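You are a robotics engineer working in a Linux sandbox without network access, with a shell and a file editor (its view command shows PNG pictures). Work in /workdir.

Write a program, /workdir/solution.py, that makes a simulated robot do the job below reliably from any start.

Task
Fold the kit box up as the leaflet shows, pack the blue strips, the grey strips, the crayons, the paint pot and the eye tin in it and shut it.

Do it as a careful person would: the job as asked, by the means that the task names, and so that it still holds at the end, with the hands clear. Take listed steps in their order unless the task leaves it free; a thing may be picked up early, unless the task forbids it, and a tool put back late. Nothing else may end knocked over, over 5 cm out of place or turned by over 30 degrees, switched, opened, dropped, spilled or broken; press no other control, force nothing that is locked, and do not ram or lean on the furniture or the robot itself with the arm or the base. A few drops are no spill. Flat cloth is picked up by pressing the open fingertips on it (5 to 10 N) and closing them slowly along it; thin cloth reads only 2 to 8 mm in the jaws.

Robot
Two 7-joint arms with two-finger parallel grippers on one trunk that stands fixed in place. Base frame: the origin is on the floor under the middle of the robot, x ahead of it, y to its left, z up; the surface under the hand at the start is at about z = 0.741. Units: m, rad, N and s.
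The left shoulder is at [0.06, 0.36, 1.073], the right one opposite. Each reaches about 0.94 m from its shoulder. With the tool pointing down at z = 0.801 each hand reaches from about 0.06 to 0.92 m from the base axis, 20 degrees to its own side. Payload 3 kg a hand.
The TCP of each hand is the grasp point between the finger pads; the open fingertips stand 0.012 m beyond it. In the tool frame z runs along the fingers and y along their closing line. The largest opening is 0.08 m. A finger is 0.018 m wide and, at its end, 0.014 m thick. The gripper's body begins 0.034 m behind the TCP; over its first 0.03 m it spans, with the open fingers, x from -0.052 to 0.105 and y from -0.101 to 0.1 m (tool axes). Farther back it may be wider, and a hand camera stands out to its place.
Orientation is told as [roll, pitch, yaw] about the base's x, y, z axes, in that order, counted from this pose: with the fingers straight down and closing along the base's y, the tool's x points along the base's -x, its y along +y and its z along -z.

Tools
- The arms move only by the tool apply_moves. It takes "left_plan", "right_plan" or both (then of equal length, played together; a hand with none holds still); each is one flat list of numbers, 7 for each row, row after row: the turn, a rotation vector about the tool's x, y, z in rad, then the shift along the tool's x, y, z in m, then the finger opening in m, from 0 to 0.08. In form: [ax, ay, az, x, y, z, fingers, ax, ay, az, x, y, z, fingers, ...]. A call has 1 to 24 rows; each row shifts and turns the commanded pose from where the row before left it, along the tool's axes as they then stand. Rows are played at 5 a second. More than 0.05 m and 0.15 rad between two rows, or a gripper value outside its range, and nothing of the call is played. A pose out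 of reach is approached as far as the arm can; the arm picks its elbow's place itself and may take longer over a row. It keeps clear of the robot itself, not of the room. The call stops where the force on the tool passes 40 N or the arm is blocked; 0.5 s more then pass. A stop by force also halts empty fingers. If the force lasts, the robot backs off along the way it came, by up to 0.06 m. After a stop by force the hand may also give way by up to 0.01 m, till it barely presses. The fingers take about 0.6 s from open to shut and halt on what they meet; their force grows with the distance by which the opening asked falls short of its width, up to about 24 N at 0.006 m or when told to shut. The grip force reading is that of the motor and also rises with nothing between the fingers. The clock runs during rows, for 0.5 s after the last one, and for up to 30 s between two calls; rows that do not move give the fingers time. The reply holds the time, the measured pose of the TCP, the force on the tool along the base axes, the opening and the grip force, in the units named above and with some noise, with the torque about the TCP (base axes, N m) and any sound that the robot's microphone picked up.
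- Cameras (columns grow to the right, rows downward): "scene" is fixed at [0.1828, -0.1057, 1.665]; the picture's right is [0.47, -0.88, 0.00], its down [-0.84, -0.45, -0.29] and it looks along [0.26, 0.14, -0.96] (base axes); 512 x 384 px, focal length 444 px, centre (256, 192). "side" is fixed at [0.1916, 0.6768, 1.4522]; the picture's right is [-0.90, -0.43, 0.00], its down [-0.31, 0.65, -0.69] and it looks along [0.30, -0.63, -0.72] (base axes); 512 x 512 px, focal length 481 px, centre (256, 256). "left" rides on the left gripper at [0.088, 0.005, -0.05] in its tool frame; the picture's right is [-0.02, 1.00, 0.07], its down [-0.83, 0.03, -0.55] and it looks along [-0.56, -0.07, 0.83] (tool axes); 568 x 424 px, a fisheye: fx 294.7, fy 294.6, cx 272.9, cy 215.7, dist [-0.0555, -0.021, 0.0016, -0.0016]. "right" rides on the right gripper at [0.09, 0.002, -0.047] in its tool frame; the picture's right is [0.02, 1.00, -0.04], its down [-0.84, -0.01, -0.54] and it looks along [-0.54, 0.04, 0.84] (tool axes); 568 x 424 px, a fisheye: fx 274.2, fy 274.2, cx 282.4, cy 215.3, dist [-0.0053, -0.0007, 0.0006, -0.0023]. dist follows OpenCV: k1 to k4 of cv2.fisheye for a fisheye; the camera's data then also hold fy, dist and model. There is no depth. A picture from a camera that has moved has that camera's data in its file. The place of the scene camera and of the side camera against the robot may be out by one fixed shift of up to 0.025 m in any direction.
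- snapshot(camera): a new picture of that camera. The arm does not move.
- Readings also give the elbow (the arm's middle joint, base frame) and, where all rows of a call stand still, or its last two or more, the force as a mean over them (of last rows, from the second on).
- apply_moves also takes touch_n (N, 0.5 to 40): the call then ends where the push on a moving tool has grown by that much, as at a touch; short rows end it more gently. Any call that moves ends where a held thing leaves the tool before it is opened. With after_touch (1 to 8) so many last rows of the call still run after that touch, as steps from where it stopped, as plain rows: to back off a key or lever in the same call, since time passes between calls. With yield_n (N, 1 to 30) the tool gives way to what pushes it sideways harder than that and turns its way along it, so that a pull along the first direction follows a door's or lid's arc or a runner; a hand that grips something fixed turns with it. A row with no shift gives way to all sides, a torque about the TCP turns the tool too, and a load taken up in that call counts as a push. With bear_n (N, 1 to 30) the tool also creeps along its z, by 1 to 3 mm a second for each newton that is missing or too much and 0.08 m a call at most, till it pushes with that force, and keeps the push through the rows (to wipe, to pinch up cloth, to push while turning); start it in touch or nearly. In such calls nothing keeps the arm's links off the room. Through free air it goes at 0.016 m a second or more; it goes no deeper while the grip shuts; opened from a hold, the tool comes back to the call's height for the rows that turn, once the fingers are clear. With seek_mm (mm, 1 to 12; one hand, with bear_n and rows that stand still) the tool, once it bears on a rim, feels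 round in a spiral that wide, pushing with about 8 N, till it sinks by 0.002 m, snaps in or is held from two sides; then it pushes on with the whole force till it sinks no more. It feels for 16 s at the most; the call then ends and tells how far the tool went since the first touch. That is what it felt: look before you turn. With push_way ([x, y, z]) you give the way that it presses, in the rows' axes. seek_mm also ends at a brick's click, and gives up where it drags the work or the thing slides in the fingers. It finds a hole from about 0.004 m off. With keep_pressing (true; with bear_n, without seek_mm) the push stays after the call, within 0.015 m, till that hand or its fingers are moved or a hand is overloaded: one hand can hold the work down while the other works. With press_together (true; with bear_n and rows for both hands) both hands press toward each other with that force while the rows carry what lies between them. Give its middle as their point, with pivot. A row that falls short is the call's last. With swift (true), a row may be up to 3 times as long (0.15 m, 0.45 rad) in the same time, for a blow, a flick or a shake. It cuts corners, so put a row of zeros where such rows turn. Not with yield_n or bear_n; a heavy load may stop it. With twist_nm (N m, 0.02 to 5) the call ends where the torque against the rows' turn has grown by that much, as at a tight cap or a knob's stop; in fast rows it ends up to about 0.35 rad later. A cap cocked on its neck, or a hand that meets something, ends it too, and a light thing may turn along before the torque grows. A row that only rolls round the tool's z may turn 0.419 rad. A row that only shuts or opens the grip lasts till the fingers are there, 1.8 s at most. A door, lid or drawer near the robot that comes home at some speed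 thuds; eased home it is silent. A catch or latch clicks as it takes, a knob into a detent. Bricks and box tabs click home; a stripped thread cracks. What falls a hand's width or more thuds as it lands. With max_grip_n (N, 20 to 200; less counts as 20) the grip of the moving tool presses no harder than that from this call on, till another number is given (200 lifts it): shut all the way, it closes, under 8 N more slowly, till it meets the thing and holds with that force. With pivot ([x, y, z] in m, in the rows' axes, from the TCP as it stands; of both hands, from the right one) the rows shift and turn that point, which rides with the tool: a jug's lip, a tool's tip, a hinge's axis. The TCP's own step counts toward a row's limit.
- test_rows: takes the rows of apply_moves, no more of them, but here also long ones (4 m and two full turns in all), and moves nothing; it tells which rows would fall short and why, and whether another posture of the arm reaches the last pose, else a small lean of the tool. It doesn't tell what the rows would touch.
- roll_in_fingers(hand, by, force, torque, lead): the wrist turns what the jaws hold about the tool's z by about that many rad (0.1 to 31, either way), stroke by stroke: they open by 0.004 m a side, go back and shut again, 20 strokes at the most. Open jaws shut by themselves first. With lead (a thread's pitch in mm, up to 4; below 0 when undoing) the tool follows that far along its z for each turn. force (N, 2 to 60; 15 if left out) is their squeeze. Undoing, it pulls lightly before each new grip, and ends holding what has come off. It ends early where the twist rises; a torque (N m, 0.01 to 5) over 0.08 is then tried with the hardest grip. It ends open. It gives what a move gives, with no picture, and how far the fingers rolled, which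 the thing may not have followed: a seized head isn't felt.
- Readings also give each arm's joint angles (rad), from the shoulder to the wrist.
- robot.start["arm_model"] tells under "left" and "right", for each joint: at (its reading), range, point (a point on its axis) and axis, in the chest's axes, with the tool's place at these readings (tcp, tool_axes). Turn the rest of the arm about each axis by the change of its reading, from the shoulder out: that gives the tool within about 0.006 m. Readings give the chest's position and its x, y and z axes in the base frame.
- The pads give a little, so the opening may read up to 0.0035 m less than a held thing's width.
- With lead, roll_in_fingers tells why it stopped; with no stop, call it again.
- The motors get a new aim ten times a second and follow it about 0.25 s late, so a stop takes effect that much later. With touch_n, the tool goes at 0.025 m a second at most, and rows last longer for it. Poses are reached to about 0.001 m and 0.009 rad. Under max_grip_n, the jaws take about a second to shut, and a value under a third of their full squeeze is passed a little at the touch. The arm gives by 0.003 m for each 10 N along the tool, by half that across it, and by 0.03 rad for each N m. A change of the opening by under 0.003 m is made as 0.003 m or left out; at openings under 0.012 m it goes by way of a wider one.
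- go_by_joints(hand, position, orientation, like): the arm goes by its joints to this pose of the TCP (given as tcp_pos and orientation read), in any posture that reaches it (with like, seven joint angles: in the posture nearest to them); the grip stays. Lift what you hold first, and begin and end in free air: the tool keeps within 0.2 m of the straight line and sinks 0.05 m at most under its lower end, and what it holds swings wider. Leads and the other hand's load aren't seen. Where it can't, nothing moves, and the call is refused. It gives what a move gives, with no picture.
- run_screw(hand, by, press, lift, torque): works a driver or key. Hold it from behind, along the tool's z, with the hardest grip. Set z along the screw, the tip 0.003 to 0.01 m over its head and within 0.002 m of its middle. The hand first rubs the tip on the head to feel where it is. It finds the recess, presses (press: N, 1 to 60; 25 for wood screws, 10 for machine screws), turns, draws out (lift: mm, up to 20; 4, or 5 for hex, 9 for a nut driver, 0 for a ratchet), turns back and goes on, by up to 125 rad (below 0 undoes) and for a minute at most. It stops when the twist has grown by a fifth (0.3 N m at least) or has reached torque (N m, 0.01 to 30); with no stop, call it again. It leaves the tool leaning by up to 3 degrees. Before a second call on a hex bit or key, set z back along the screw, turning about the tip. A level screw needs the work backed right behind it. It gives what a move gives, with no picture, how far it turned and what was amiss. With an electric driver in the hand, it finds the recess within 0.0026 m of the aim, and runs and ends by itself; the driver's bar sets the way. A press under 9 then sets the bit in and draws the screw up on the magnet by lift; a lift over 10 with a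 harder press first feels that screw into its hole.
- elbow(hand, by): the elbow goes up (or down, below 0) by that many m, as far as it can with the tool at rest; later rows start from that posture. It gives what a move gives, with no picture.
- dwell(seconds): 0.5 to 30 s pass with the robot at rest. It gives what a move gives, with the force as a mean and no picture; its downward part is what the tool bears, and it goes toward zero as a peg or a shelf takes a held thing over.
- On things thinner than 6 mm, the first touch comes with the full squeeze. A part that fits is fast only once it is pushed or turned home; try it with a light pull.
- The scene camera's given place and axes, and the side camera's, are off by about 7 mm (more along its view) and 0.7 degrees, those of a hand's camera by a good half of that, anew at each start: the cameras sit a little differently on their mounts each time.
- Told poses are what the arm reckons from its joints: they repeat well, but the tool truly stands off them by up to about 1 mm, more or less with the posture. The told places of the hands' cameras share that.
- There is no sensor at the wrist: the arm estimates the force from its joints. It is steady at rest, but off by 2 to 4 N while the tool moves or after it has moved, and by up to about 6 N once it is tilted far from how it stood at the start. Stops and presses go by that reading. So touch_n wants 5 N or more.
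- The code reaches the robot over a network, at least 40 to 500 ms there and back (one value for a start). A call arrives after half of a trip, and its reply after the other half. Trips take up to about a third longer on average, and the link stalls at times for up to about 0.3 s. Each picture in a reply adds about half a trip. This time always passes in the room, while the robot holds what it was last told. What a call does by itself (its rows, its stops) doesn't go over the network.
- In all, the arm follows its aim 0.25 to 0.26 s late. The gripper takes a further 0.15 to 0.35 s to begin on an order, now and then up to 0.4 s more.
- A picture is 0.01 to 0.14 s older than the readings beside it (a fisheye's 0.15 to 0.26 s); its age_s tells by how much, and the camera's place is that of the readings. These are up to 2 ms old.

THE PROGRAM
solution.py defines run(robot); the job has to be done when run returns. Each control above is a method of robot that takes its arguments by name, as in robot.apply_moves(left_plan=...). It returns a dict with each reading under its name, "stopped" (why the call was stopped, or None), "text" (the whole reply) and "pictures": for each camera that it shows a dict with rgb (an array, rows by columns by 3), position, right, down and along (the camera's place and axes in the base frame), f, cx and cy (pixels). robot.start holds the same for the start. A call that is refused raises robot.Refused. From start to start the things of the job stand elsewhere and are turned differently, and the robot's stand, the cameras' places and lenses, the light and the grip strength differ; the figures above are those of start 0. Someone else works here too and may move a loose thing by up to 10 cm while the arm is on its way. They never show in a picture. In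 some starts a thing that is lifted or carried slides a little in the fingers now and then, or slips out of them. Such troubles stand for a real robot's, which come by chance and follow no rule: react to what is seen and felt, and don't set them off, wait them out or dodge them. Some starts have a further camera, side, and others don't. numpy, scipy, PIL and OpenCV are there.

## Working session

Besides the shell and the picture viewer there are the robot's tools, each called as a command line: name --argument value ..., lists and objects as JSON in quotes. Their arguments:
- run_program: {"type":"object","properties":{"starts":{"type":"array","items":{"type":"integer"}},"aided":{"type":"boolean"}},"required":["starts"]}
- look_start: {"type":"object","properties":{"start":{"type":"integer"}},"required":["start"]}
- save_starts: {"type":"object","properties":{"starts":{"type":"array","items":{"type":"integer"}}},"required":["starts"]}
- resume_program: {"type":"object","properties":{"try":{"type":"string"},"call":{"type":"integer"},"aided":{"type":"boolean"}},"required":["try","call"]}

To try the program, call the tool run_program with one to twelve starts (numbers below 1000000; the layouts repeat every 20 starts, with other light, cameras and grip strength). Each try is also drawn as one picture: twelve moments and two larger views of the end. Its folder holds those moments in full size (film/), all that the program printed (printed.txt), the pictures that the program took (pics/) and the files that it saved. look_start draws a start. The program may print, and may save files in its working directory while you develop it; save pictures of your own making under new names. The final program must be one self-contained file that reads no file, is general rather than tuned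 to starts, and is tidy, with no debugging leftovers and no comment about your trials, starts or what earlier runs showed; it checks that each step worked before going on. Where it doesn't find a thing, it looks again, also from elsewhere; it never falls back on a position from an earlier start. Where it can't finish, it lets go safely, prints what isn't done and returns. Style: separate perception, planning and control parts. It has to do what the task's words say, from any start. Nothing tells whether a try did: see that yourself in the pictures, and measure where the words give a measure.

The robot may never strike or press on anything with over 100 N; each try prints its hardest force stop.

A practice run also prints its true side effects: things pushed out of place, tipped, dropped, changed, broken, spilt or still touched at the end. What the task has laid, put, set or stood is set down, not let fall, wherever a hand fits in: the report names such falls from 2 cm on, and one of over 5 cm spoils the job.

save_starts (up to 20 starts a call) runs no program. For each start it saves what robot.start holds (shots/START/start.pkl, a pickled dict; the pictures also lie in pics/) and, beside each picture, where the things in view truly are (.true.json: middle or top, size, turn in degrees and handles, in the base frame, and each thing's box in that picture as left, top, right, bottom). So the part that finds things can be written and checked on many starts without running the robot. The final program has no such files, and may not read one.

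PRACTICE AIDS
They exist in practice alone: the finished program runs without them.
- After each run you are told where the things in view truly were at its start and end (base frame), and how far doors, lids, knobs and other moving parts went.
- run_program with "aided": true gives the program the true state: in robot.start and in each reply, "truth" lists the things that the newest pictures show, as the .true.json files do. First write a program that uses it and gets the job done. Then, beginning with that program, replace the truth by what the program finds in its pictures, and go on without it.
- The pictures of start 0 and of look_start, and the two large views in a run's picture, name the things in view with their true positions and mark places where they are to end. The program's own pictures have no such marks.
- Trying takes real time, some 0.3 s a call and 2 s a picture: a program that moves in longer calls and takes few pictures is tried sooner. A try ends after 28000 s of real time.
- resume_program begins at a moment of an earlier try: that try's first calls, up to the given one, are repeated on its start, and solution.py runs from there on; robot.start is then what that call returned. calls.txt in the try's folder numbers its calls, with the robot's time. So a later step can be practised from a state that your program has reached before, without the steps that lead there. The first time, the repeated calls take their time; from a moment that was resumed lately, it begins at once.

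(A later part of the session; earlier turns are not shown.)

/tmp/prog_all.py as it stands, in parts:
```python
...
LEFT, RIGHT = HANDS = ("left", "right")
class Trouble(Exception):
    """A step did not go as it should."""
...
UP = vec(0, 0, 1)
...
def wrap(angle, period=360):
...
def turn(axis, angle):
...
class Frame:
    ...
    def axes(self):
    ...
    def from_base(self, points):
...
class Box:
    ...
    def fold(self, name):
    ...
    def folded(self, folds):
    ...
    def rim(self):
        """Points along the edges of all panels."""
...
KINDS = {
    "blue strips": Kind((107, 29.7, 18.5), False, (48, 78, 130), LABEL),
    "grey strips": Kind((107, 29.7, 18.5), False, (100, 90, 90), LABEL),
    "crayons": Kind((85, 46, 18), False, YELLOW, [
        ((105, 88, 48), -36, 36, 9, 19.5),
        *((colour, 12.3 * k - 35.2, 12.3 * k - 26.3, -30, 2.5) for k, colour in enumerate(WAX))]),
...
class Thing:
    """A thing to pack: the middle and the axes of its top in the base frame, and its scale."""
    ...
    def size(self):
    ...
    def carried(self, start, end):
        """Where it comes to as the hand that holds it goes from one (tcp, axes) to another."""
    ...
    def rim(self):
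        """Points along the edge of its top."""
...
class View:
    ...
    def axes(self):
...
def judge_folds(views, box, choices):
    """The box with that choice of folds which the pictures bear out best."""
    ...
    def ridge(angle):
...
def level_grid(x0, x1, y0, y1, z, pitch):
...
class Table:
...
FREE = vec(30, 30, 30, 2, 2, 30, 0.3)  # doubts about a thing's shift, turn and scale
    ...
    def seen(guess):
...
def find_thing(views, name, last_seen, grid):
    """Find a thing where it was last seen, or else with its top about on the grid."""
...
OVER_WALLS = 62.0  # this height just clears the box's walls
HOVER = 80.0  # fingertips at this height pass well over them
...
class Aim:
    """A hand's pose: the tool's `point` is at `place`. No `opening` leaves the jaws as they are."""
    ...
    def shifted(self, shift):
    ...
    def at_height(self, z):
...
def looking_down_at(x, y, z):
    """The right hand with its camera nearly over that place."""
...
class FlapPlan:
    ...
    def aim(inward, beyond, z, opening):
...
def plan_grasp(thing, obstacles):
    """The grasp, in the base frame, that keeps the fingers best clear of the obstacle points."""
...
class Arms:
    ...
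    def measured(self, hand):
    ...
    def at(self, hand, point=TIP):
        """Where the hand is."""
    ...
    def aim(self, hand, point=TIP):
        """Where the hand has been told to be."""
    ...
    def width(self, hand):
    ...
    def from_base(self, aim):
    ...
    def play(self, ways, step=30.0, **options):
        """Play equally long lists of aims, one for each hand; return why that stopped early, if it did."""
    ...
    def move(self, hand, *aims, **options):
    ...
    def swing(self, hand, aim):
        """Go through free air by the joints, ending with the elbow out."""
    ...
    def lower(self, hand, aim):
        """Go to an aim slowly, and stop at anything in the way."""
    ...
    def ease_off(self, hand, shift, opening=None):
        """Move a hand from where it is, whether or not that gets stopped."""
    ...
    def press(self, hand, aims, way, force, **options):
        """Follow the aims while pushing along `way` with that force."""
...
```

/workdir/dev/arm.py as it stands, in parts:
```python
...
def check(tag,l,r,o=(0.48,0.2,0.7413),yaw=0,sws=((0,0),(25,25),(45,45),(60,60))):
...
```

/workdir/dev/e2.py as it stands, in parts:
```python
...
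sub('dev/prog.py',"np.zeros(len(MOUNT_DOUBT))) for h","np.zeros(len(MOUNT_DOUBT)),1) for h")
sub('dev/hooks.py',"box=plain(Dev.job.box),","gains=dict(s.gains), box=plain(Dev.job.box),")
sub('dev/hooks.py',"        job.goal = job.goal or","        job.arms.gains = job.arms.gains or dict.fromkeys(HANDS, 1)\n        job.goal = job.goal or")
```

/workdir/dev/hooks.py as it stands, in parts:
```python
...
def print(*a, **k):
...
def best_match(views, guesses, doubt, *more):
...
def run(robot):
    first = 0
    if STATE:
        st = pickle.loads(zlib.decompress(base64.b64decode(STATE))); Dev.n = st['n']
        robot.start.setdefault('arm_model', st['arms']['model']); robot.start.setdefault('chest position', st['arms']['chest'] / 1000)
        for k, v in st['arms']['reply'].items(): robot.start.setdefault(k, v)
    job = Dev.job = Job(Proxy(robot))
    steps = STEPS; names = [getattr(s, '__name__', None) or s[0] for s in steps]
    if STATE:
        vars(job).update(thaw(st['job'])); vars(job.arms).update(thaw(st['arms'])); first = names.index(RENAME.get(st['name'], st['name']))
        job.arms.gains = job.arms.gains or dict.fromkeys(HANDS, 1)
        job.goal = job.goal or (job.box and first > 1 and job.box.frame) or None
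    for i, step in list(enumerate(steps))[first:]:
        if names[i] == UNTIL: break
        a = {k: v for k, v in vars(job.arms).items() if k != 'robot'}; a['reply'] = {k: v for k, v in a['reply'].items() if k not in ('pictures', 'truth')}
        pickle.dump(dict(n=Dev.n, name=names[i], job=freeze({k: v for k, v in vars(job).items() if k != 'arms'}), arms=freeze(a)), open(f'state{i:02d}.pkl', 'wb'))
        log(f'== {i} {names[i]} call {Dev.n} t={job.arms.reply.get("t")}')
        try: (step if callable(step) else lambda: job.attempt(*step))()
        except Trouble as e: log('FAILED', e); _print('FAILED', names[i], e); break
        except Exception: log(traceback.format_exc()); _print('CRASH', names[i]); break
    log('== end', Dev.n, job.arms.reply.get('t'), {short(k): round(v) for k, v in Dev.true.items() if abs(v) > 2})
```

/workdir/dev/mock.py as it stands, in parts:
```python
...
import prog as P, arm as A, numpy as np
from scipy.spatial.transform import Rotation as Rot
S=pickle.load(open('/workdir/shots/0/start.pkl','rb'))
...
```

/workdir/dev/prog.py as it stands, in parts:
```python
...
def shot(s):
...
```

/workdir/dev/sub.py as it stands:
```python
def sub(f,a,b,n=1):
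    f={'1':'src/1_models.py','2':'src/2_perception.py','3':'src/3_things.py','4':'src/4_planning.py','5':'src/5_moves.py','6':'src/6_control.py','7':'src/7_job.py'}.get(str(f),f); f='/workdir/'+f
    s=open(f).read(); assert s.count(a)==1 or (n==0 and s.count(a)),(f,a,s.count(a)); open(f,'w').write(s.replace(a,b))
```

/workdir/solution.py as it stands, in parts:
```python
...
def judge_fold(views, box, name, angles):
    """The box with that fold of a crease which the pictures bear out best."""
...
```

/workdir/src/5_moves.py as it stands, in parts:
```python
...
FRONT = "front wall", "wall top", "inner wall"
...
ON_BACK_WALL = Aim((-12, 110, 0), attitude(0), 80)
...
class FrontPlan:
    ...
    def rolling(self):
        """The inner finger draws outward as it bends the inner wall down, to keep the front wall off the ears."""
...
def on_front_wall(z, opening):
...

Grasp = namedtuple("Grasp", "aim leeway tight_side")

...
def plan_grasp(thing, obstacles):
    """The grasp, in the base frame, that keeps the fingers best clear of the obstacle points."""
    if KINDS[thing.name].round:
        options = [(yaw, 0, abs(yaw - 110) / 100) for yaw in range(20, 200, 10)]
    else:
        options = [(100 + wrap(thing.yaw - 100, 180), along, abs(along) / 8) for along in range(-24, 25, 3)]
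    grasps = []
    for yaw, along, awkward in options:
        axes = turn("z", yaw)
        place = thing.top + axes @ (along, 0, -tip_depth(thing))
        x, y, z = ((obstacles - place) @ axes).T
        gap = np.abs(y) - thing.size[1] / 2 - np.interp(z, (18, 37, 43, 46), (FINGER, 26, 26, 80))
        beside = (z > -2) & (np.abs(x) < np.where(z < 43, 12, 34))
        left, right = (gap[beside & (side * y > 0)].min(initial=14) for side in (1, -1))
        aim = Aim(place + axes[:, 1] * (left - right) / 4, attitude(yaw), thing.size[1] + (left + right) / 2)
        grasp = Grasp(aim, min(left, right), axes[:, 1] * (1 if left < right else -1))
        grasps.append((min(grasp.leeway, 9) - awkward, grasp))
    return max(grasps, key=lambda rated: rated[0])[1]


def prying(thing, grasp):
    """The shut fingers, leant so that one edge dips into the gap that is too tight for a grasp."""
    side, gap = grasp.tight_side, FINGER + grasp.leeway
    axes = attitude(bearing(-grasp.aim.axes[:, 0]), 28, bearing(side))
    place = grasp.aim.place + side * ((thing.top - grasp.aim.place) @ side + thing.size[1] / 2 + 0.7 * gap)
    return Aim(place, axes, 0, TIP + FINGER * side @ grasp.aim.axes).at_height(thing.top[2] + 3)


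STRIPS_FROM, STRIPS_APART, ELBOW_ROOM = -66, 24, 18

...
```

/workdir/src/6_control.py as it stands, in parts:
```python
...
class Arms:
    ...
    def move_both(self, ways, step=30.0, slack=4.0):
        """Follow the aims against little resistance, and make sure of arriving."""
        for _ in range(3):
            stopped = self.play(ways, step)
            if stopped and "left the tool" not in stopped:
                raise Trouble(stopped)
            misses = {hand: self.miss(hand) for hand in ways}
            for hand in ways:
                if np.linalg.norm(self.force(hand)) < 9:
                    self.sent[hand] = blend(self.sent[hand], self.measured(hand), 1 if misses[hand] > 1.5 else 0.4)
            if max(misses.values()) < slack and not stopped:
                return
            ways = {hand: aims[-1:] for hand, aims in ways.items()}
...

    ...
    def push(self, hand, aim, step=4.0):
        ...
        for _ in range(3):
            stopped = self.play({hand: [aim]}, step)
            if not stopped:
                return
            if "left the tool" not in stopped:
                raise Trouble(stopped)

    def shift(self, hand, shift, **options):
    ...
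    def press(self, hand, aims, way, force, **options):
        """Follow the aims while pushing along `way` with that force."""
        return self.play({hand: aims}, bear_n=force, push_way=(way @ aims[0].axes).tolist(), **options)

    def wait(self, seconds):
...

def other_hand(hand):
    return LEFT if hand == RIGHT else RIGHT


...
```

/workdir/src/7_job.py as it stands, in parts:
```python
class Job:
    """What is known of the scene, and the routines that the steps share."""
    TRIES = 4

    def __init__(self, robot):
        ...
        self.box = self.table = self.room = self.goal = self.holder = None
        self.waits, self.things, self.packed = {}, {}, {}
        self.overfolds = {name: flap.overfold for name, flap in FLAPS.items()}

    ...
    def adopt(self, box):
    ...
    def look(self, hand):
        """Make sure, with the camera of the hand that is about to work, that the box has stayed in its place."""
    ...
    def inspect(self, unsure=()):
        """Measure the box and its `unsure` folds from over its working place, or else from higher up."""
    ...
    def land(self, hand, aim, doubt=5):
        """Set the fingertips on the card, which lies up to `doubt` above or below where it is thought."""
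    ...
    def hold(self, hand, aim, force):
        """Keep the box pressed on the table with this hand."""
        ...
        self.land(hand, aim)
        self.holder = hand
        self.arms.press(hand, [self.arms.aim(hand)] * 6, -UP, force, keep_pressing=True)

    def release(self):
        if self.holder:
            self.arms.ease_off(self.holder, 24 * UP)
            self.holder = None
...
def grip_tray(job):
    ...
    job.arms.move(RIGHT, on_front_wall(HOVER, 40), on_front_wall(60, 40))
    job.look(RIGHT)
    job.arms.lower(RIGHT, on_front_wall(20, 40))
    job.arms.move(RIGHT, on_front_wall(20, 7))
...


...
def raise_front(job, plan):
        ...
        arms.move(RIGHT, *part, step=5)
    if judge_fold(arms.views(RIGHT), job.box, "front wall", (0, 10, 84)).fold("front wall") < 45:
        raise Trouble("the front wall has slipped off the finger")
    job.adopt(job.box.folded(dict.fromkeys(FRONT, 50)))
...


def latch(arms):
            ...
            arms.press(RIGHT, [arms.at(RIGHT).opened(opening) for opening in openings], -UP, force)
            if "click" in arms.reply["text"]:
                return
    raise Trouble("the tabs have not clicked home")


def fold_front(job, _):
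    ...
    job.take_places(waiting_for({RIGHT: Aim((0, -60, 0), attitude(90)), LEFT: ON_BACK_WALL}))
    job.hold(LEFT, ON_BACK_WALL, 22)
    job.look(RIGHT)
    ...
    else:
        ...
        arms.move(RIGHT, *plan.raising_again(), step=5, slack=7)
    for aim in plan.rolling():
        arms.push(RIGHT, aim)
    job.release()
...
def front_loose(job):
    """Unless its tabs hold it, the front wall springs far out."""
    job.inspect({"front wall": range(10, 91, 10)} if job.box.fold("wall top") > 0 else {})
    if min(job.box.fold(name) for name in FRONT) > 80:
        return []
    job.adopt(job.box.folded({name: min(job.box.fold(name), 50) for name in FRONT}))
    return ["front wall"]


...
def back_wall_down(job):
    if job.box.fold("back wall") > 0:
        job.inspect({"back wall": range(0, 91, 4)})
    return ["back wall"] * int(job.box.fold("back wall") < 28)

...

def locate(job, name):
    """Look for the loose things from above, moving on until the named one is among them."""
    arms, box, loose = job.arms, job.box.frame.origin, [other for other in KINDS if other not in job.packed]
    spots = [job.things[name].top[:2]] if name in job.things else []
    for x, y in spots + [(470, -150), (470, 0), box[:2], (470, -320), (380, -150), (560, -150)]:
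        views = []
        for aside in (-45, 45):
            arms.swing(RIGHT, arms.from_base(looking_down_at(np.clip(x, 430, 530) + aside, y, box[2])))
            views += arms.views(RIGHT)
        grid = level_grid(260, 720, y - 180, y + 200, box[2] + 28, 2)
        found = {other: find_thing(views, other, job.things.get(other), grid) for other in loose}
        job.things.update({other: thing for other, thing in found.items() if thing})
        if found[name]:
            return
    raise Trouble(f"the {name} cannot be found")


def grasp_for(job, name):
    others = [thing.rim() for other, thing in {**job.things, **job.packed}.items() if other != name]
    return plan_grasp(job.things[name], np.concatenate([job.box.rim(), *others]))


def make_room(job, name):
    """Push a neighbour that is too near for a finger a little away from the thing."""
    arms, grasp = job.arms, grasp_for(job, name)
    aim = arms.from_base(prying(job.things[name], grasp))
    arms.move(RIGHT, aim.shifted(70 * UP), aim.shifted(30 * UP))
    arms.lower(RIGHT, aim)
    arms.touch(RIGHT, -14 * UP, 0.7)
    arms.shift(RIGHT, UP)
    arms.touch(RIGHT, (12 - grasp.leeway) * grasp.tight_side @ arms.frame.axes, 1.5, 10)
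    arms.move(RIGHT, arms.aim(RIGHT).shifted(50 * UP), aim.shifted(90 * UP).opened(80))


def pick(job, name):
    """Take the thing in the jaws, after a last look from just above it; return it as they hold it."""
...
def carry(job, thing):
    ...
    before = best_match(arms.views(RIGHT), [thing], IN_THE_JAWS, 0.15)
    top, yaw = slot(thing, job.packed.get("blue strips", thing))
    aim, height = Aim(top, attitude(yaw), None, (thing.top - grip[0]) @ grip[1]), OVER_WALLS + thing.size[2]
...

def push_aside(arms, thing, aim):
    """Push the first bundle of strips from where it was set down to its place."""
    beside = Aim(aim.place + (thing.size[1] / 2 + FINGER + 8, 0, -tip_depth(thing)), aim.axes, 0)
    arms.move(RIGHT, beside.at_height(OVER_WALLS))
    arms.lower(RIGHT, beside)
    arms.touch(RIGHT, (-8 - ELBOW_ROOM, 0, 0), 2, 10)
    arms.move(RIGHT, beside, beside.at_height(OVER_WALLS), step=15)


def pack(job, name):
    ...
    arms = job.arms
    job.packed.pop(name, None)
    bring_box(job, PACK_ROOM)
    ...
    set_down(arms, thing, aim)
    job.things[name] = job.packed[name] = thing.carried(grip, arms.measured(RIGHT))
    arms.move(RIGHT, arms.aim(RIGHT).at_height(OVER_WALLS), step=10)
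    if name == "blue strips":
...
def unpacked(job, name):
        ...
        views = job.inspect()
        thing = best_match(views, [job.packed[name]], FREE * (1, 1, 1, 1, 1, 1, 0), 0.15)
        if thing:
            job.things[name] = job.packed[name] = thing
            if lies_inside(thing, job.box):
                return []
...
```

```bash
cd /workdir/dev && cat > e1.py <<'E'
from sub import sub
sub(2,'return max(range(-24, 130, 2), key=ridge)','return max(range(-24, 130, 2), key=lambda angle: ridge(angle) - abs(angle - box.fold(name)) / 1400)')
sub(5,'''        options = [(100 + wrap(thing.yaw - 100, 180), along, abs(along) / 8) for along in range(-24, 25, 3)]''',
'''        options = [(100 + wrap(thing.yaw - 100, 180), along, abs(along) / 8)
                   for along in np.linspace(-1, 1, 27) * (thing.size[0] / 2 - 14)]''')
sub(5,'Aim((52 * askew, 200 - 22 * askew ** 2, 0)','Aim((38 * askew, 200 - 30 * askew ** 2, 0)')
E
python3 e1.py; cat > t1.py <<'E'
from prog import *
out=[]
for s in range(100):
    V,box,T=shot(s)
    th={k:Thing(k,np.r_[T[k]['centre'][:2],T[k]['foot_top_z'][1]]*1000,turn('z',T[k]['yaw']),T[k]['size'][0]*1000/KINDS[k].size[0]) for k in KINDS if k in T}
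    for i,k in enumerate(th):
        rest=[th[o].rim() for o in list(th)[i+1:]]
        if not rest: continue
        g=plan_grasp(th[k],np.concatenate(rest)); al=(g.aim.place-th[k].top)@th[k].axes[:,0]
        if g.leeway<6 or abs(al)>25: out.append(f'{s}:{k[:5]} lee{g.leeway:.1f} al{al:.0f}')
print(len(out),' | '.join(out))
E
python3 t1.py
```

```text
19 4:blue  lee2.4 al0 | 13:blue  lee14.0 al31 | 16:blue  lee9.0 al-26 | 19:blue  lee9.0 al-30 | 24:blue  lee2.4 al0 | 33:blue  lee14.0 al31 | 36:blue  lee9.0 al-26 | 39:blue  lee9.0 al-30 | 44:blue  lee2.4 al0 | 53:blue  lee14.0 al31 | 56:blue  lee9.0 al-26 | 59:blue  lee9.0 al-30 | 64:blue  lee2.4 al0 | 73:blue  lee14.0 al31 | 79:blue  lee9.0 al-30 | 84:blue  lee2.4 al0 | 93:blue  lee14.0 al31 | 96:blue  lee9.0 al-26 | 99:blue  lee9.0 al-30
```

```bash
cd /workdir && grep -h STOP runs/05[0-9]*/log.txt runs/06*/log.txt | grep -v "left the tool" | awk '{print $2}' | sort | uniq -c; grep STOP runs/058*/log.txt runs/06*/log.txt | grep -v "left the tool" | sed -E 's#runs/##; s#/log.txt##; s/\| STOP/STOP/' | cut -c1-210 | tail -22; grep -h "left the tool" runs/06*/log.txt | awk '{print $2}' | sort | uniq -c
```

```text
      4 drag_blank<bring_box
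      1 ease_off<fold_front
      1 ease_off<release
      2 press<latch
      1 press<raise_front
      8 push<fold_front
      1 shut
058_start3:#33 drag_blank<bring_box | l[70.2,191.3,2.7] F[0,1,0] g29.6 | r[-14.6,-88.8,3.2] F[1,0,0] g29.9 | box[-9, -2, -1] y-4 STOP the force on the tool passed its limit at 48 N
058_start3:#43 drag_blank<bring_box | l[86.8,180.1,2.7] F[-2,0,1] g29.9 | r[-25.4,-92.4,2.9] F[0,0,1] g29.9 | box[-12, -5, -1] y-8 STOP the force on the tool passed its limit at 47 N
065_start13:#232 push<fold_front | r[48.7,-68.8,20.7] F[-2,-2,4] g18.5 | IW=74 WT=88 STOP the force on the tool passed its limit at 44 N
066_start13:#264 push<fold_front | r[45.2,-64.4,47.7] F[0,0,3] g33.4 | ffe=90 fs=89 IW=12 WT=91 STOP the force on the tool passed its limit at 40 N
066_start13:#304 push<fold_front | r[49.3,-67.4,51.0] F[-2,-1,5] g20.6 | ffe=90 IW=11 | box[2, 4, -1] y1 STOP the force on the tool passed its limit at 42 N
066_start4:#258 ease_off<fold_front | l[-12.0,108.2,3.2] F[0,1,0] g79.9 STOP the force on the tool passed its limit at 46 N
066_start47:#252 push<fold_front | r[48.0,-68.9,46.9] F[0,1,0] g38.4 | ffe=87 FW=37 IW=58 WT=64 | box[2, 4, -1] y1 STOP the force on the tool passed its limit at 44 N
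066_start47:#278 push<fold_front | r[48.9,-66.4,49.6] F[0,2,4] g20.1 | ffe=87 FW=45 IW=56 WT=67 | box[0, 3, -1] y1 STOP the force on the tool passed its limit at 43 N
066_start47:#304 push<fold_front | r[48.0,-66.6,47.8] F[-1,0,4] g38.4 | ffe=86 FW=40 IW=58 WT=66 STOP the force on the tool passed its limit at 46 N
069_start16:#225 push<fold_front | r[42.4,-64.8,36.3] F[0,0,1] g27.4 | H[-1,0,2] | IW=33 STOP the force on the tool passed its limit at 40 N
069_start3:#36 drag_blank<bring_box | l[79.2,165.1,2.8] F[-1,0,0] g19.5 | r[-40.9,-73.4,3.2] F[0,-1,1] g43.9 | box[-3, 0, -1] y-6 STOP the force on the tool passed its limit at 40 N
069_start3:#46 drag_blank<bring_box | l[85.6,163.5,2.9] F[-1,0,0] g19.8 | r[-40.4,-72.1,3.2] F[1,0,1] g43.9 | box[-3, -1, -1] y-9 STOP the force on the tool passed its limit at 40 N
069_start8:#202 press<raise_front | r[-0.6,-187.7,1.0] F[1,1,1] g61.9 | H[0,0,0] | box[1, 4, 0] y0 STOP the force on the tool passed its limit at 40 N
069_start8:#310 press<latch | r[46.1,-67.6,5.3] F[-1,-1,3] g12.2 STOP the force on the tool passed its limit at 43 N
      3 press<latch
      1 push<fold_front
```

```bash
cd /workdir/dev && cat > e1.py <<'E'
from sub import sub
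import re
# planning
sub(5,'Grasp = namedtuple("Grasp", "aim leeway tight_side")','Grasp = namedtuple("Grasp", "aim leeway")')
sub(5,'''        grasp = Grasp(aim, min(left, right), axes[:, 1] * (1 if left < right else -1))
        grasps.append((min(grasp.leeway, 9) - awkward, grasp))
''','''        grasps.append((min(left, right, 9) - awkward, Grasp(aim, min(left, right))))
''')
s=open('/workdir/src/5_moves.py').read()
a=s.index('def prying('); b=s.index('STRIPS_FROM, STRIPS_APART')
s=s[:a]+'''def freeing_shift(thing, obstacles):
    """The short slide over the table that best makes room for the fingers without meeting an obstacle point."""
    nearest = KDTree(obstacles[:, :2]).query

    def rating(shift):
        clearance = min(nearest((thing.rim() + share * shift)[:, :2])[0].min() for share in (0.25, 0.5, 0.75, 1))
        leeway = plan_grasp(replace(thing, top=thing.top + shift), obstacles).leeway
        return 5 * min(clearance, 4) + min(leeway, 9) - np.linalg.norm(shift) / 20

    return max((length * turn("z", thing.yaw + angle)[:, 0] for length in (10, 35) for angle in range(0, 360, 45)),
               key=rating)


'''+s[b:]
open('/workdir/src/5_moves.py','w').write(s)
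sub(1,'from scipy.spatial.transform','from scipy.spatial import KDTree\nfrom scipy.spatial.transform')
# control
sub(6,'''        return self.play({hand: aims}, bear_n=force, push_way=(way @ aims[0].axes).tolist(), **options)
''','''        check(self.play({hand: aims}, bear_n=force, push_way=(way @ aims[0].axes).tolist(), **options))
''')
sub(6,'''            stopped = self.play(ways, step)
            if stopped and "left the tool" not in stopped:
                raise Trouble(stopped)
''','''            stopped = check(self.play(ways, step))
''')
sub(6,'''            stopped = self.play({hand: [aim]}, step)
            if not stopped:
                return
            if "left the tool" not in stopped:
                raise Trouble(stopped)
''','''            if not check(self.play({hand: [aim]}, step)):
                return
''')
sub(6,'''def other_hand(hand):''','''def check(stopped):
    """Any stop of a move means trouble, except one for card that slides out from between the fingers."""
    if stopped and "left the tool" not in stopped:
        raise Trouble(stopped)
    return stopped


def other_hand(hand):''')
# job
sub(7,'TRIES = 4','TRIES = 5')
sub(7,'''        self.holder = hand
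        self.arms.press(hand, [self.arms.aim(hand)] * 6, -UP, force, keep_pressing=True)
''','''        self.holder = hand
        self.bear_down(force)

    def bear_down(self, force):
        self.arms.press(self.holder, [self.arms.aim(self.holder)] * 6, -UP, force, keep_pressing=True)
''')
sub(7,'''    job.look(RIGHT)
    job.arms.lower(RIGHT, on_front_wall(20, 40))''','''    job.arms.lower(RIGHT, on_front_wall(20, 40))''')
sub(7,'''    if judge_fold(arms.views(RIGHT), job.box, "front wall", (0, 10, 84)).fold("front wall") < 45:
''','''    seen = judge_folds(arms.views(RIGHT), job.box, [{"front wall": fold} for fold in (0, 10, 84)])
    if seen.fold("front wall") < 45:
''')
sub(7,'''            if "click" in arms.reply["text"]:
                return
''','''            if "click" in arms.reply["text"]:
                return
            if arms.width(RIGHT) < 6:
                raise Trouble("the front wall is not in the jaws")
''')
sub(7,'job.hold(LEFT, ON_BACK_WALL, 22)','job.hold(LEFT, ON_BACK_WALL, 27)')
sub(7,'''    for aim in plan.rolling():
''','''    job.bear_down(16)
    for aim in plan.rolling():
''')
sub(7,'''    job.inspect({"front wall": range(10, 91, 10)} if job.box.fold("wall top") > 0 else {})
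    if min(job.box.fold(name) for name in FRONT) > 80:
        return []
    job.adopt(job.box.folded({name: min(job.box.fold(name), 50) for name in FRONT}))
    return ["front wall"]
''','''    bent = job.box.fold("wall top") > 0
    views = job.inspect({"front wall": range(10, 91, 10)} if bent else {})
    if min(job.box.fold(name) for name in FRONT) > 80:
        return []
    if bent:
        states = [(fold, 0, 0) for fold in range(0, 31, 5)] + [(fold, 50, 50) for fold in range(20, 81, 5)]
        job.adopt(judge_folds(views, job.box, [dict(zip(FRONT, state)) for state in states]))
    return ["front wall"]
''')
sub(7,'''    if job.box.fold("back wall") > 0:
        job.inspect({"back wall": range(0, 91, 4)})
''','''    job.inspect({"back wall": range(0, 91, 4)} if job.box.fold("back wall") > 0 else {})
''')
s=open('/workdir/src/7_job.py').read()
a=s.index('def locate('); b=s.index('def pick(')
s=s[:a]+'''def locate(job, name):
    """Look for the loose things from above, moving on until the named one is among them."""
    arms, box, loose = job.arms, job.box.frame.origin, [other for other in KINDS if other not in job.packed]
    spots = [job.things[name].top[:2]] if name in job.things else []
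    for spot in spots + [(470, -150), box[:2], (470, -320), (430, -100), (530, -200)]:
        (x, y), views = np.clip(spot, (430, -350), (530, box[1] - 120)), []
        for aside in (-45, 45):
            arms.swing(RIGHT, arms.from_base(looking_down_at(x + aside, y, box[2])))
            views += arms.views(RIGHT)
        grid = level_grid(260, 720, y - 180, y + 220, box[2] + 28, 2)
        found = {other: find_thing(views, other, job.things.get(other), grid) for other in loose}
        job.things.update({other: thing for other, thing in found.items() if thing})
        if found[name]:
            return
    raise Trouble(f"the {name} cannot be found")


def with_obstacles(job, name):
    """The thing, and points on the edges of the box and of the other things."""
    return job.things[name], np.concatenate([job.box.rim(), *(job.things[other].rim() for other in job.things
                                                              if other != name)])


def make_room(job, name):
    """Slide a thing that is hemmed in a little way, with the shut fingertips on its top."""
    arms, (thing, obstacles) = job.arms, with_obstacles(job, name)
    aim = arms.from_base(Aim(thing.top, plan_grasp(thing, obstacles).aim.axes, 0))
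    arms.move(RIGHT, aim.at_height(HOVER), aim.shifted(25 * UP))
    job.land(RIGHT, aim)
    start, shift = arms.at(RIGHT), freeing_shift(thing, obstacles) @ arms.frame.axes
    arms.press(RIGHT, [start.shifted(share * shift) for share in np.linspace(0, 1.2, 16)], -UP, 6)
    arms.ease_off(RIGHT, 70 * UP)


'''+s[b:]
s=s.replace('grasp_for(job, name)','plan_grasp(*with_obstacles(job, name))')
open('/workdir/src/7_job.py','w').write(s)
sub(7,'self.waits, self.things, self.packed = {}, {}, {}','self.waits, self.things, self.packed = {}, {}, set()')
sub(7,'job.packed.get("blue strips", thing)','job.things["blue strips"]')
sub(7,'job.packed.pop(name, None)','job.packed.discard(name)')
sub(7,'''    job.things[name] = job.packed[name] = thing.carried(grip, arms.measured(RIGHT))
''','''    job.things[name] = thing.carried(grip, arms.measured(RIGHT))
    job.packed.add(name)
''')
sub(7,'push_aside(arms, thing, aim)\n\n\ndef unp','push_aside(job, job.things[name], aim)\n\n\ndef unp')
sub(7,'''def push_aside(arms, thing, aim):
    """Push the first bundle of strips from where it was set down to its place."""
    beside = Aim(''','''def push_aside(job, thing, aim):
    """Push the first bundle of strips from where it was set down to its place."""
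    arms, beside = job.arms, Aim(''')
sub(7,'''    arms.move(RIGHT, beside, beside.at_height(OVER_WALLS), step=15)
''','''    arms.move(RIGHT, beside, beside.at_height(OVER_WALLS), step=15)
    job.things[thing.name] = replace(thing, top=thing.top - ELBOW_ROOM * arms.frame.axes[:, 0])
''')
sub(7,'''        thing = best_match(views, [job.packed[name]], FREE * (1, 1, 1, 1, 1, 1, 0), 0.15)
        if thing:
            job.things[name] = job.packed[name] = thing
''','''        last = job.things[name]
        guesses = [replace(last, top=last.top + shift) for shift in level_grid(-8, 9, -8, 9, 0, 8).reshape(-1, 3)[::2]]
        thing = best_match(views, guesses, FREE * (1, 1, 1, 1, 1, 1, 0), 0.15)
        if thing:
            job.things[name] = thing
''')
sub('dev/hooks.py',"        job.goal = job.goal or","        job.packed = set(job.packed)\n        job.goal = job.goal or")
E
python3 e1.py; cd ..; ./mk final; ./mk; cd dev; timeout 500 python3 mock.py 2 12 2>&1 | tail -8
```

```text
unused set() [] long [509, 831, 923, 1363]
    lock the front wall hands 6 raise_front:1462
    crease the lid's flaps arms 13 lift_flap:1395 | hands 4 take_places:1227
frame 470 200 -6
    fold the sides up arms 13 fold_flap:1419 | hands 7 fold_flap:1416
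    lock the front wall TROUBLE the front wall has slipped off the finger
    lock the front wall hands 6 raise_front:1462
    crease the lid's flaps TROUBLE a hand did not get to where it was sent
    crease the lid's flaps hands 4 take_places:1227 | UNREACH 0 find_rim:1364
```

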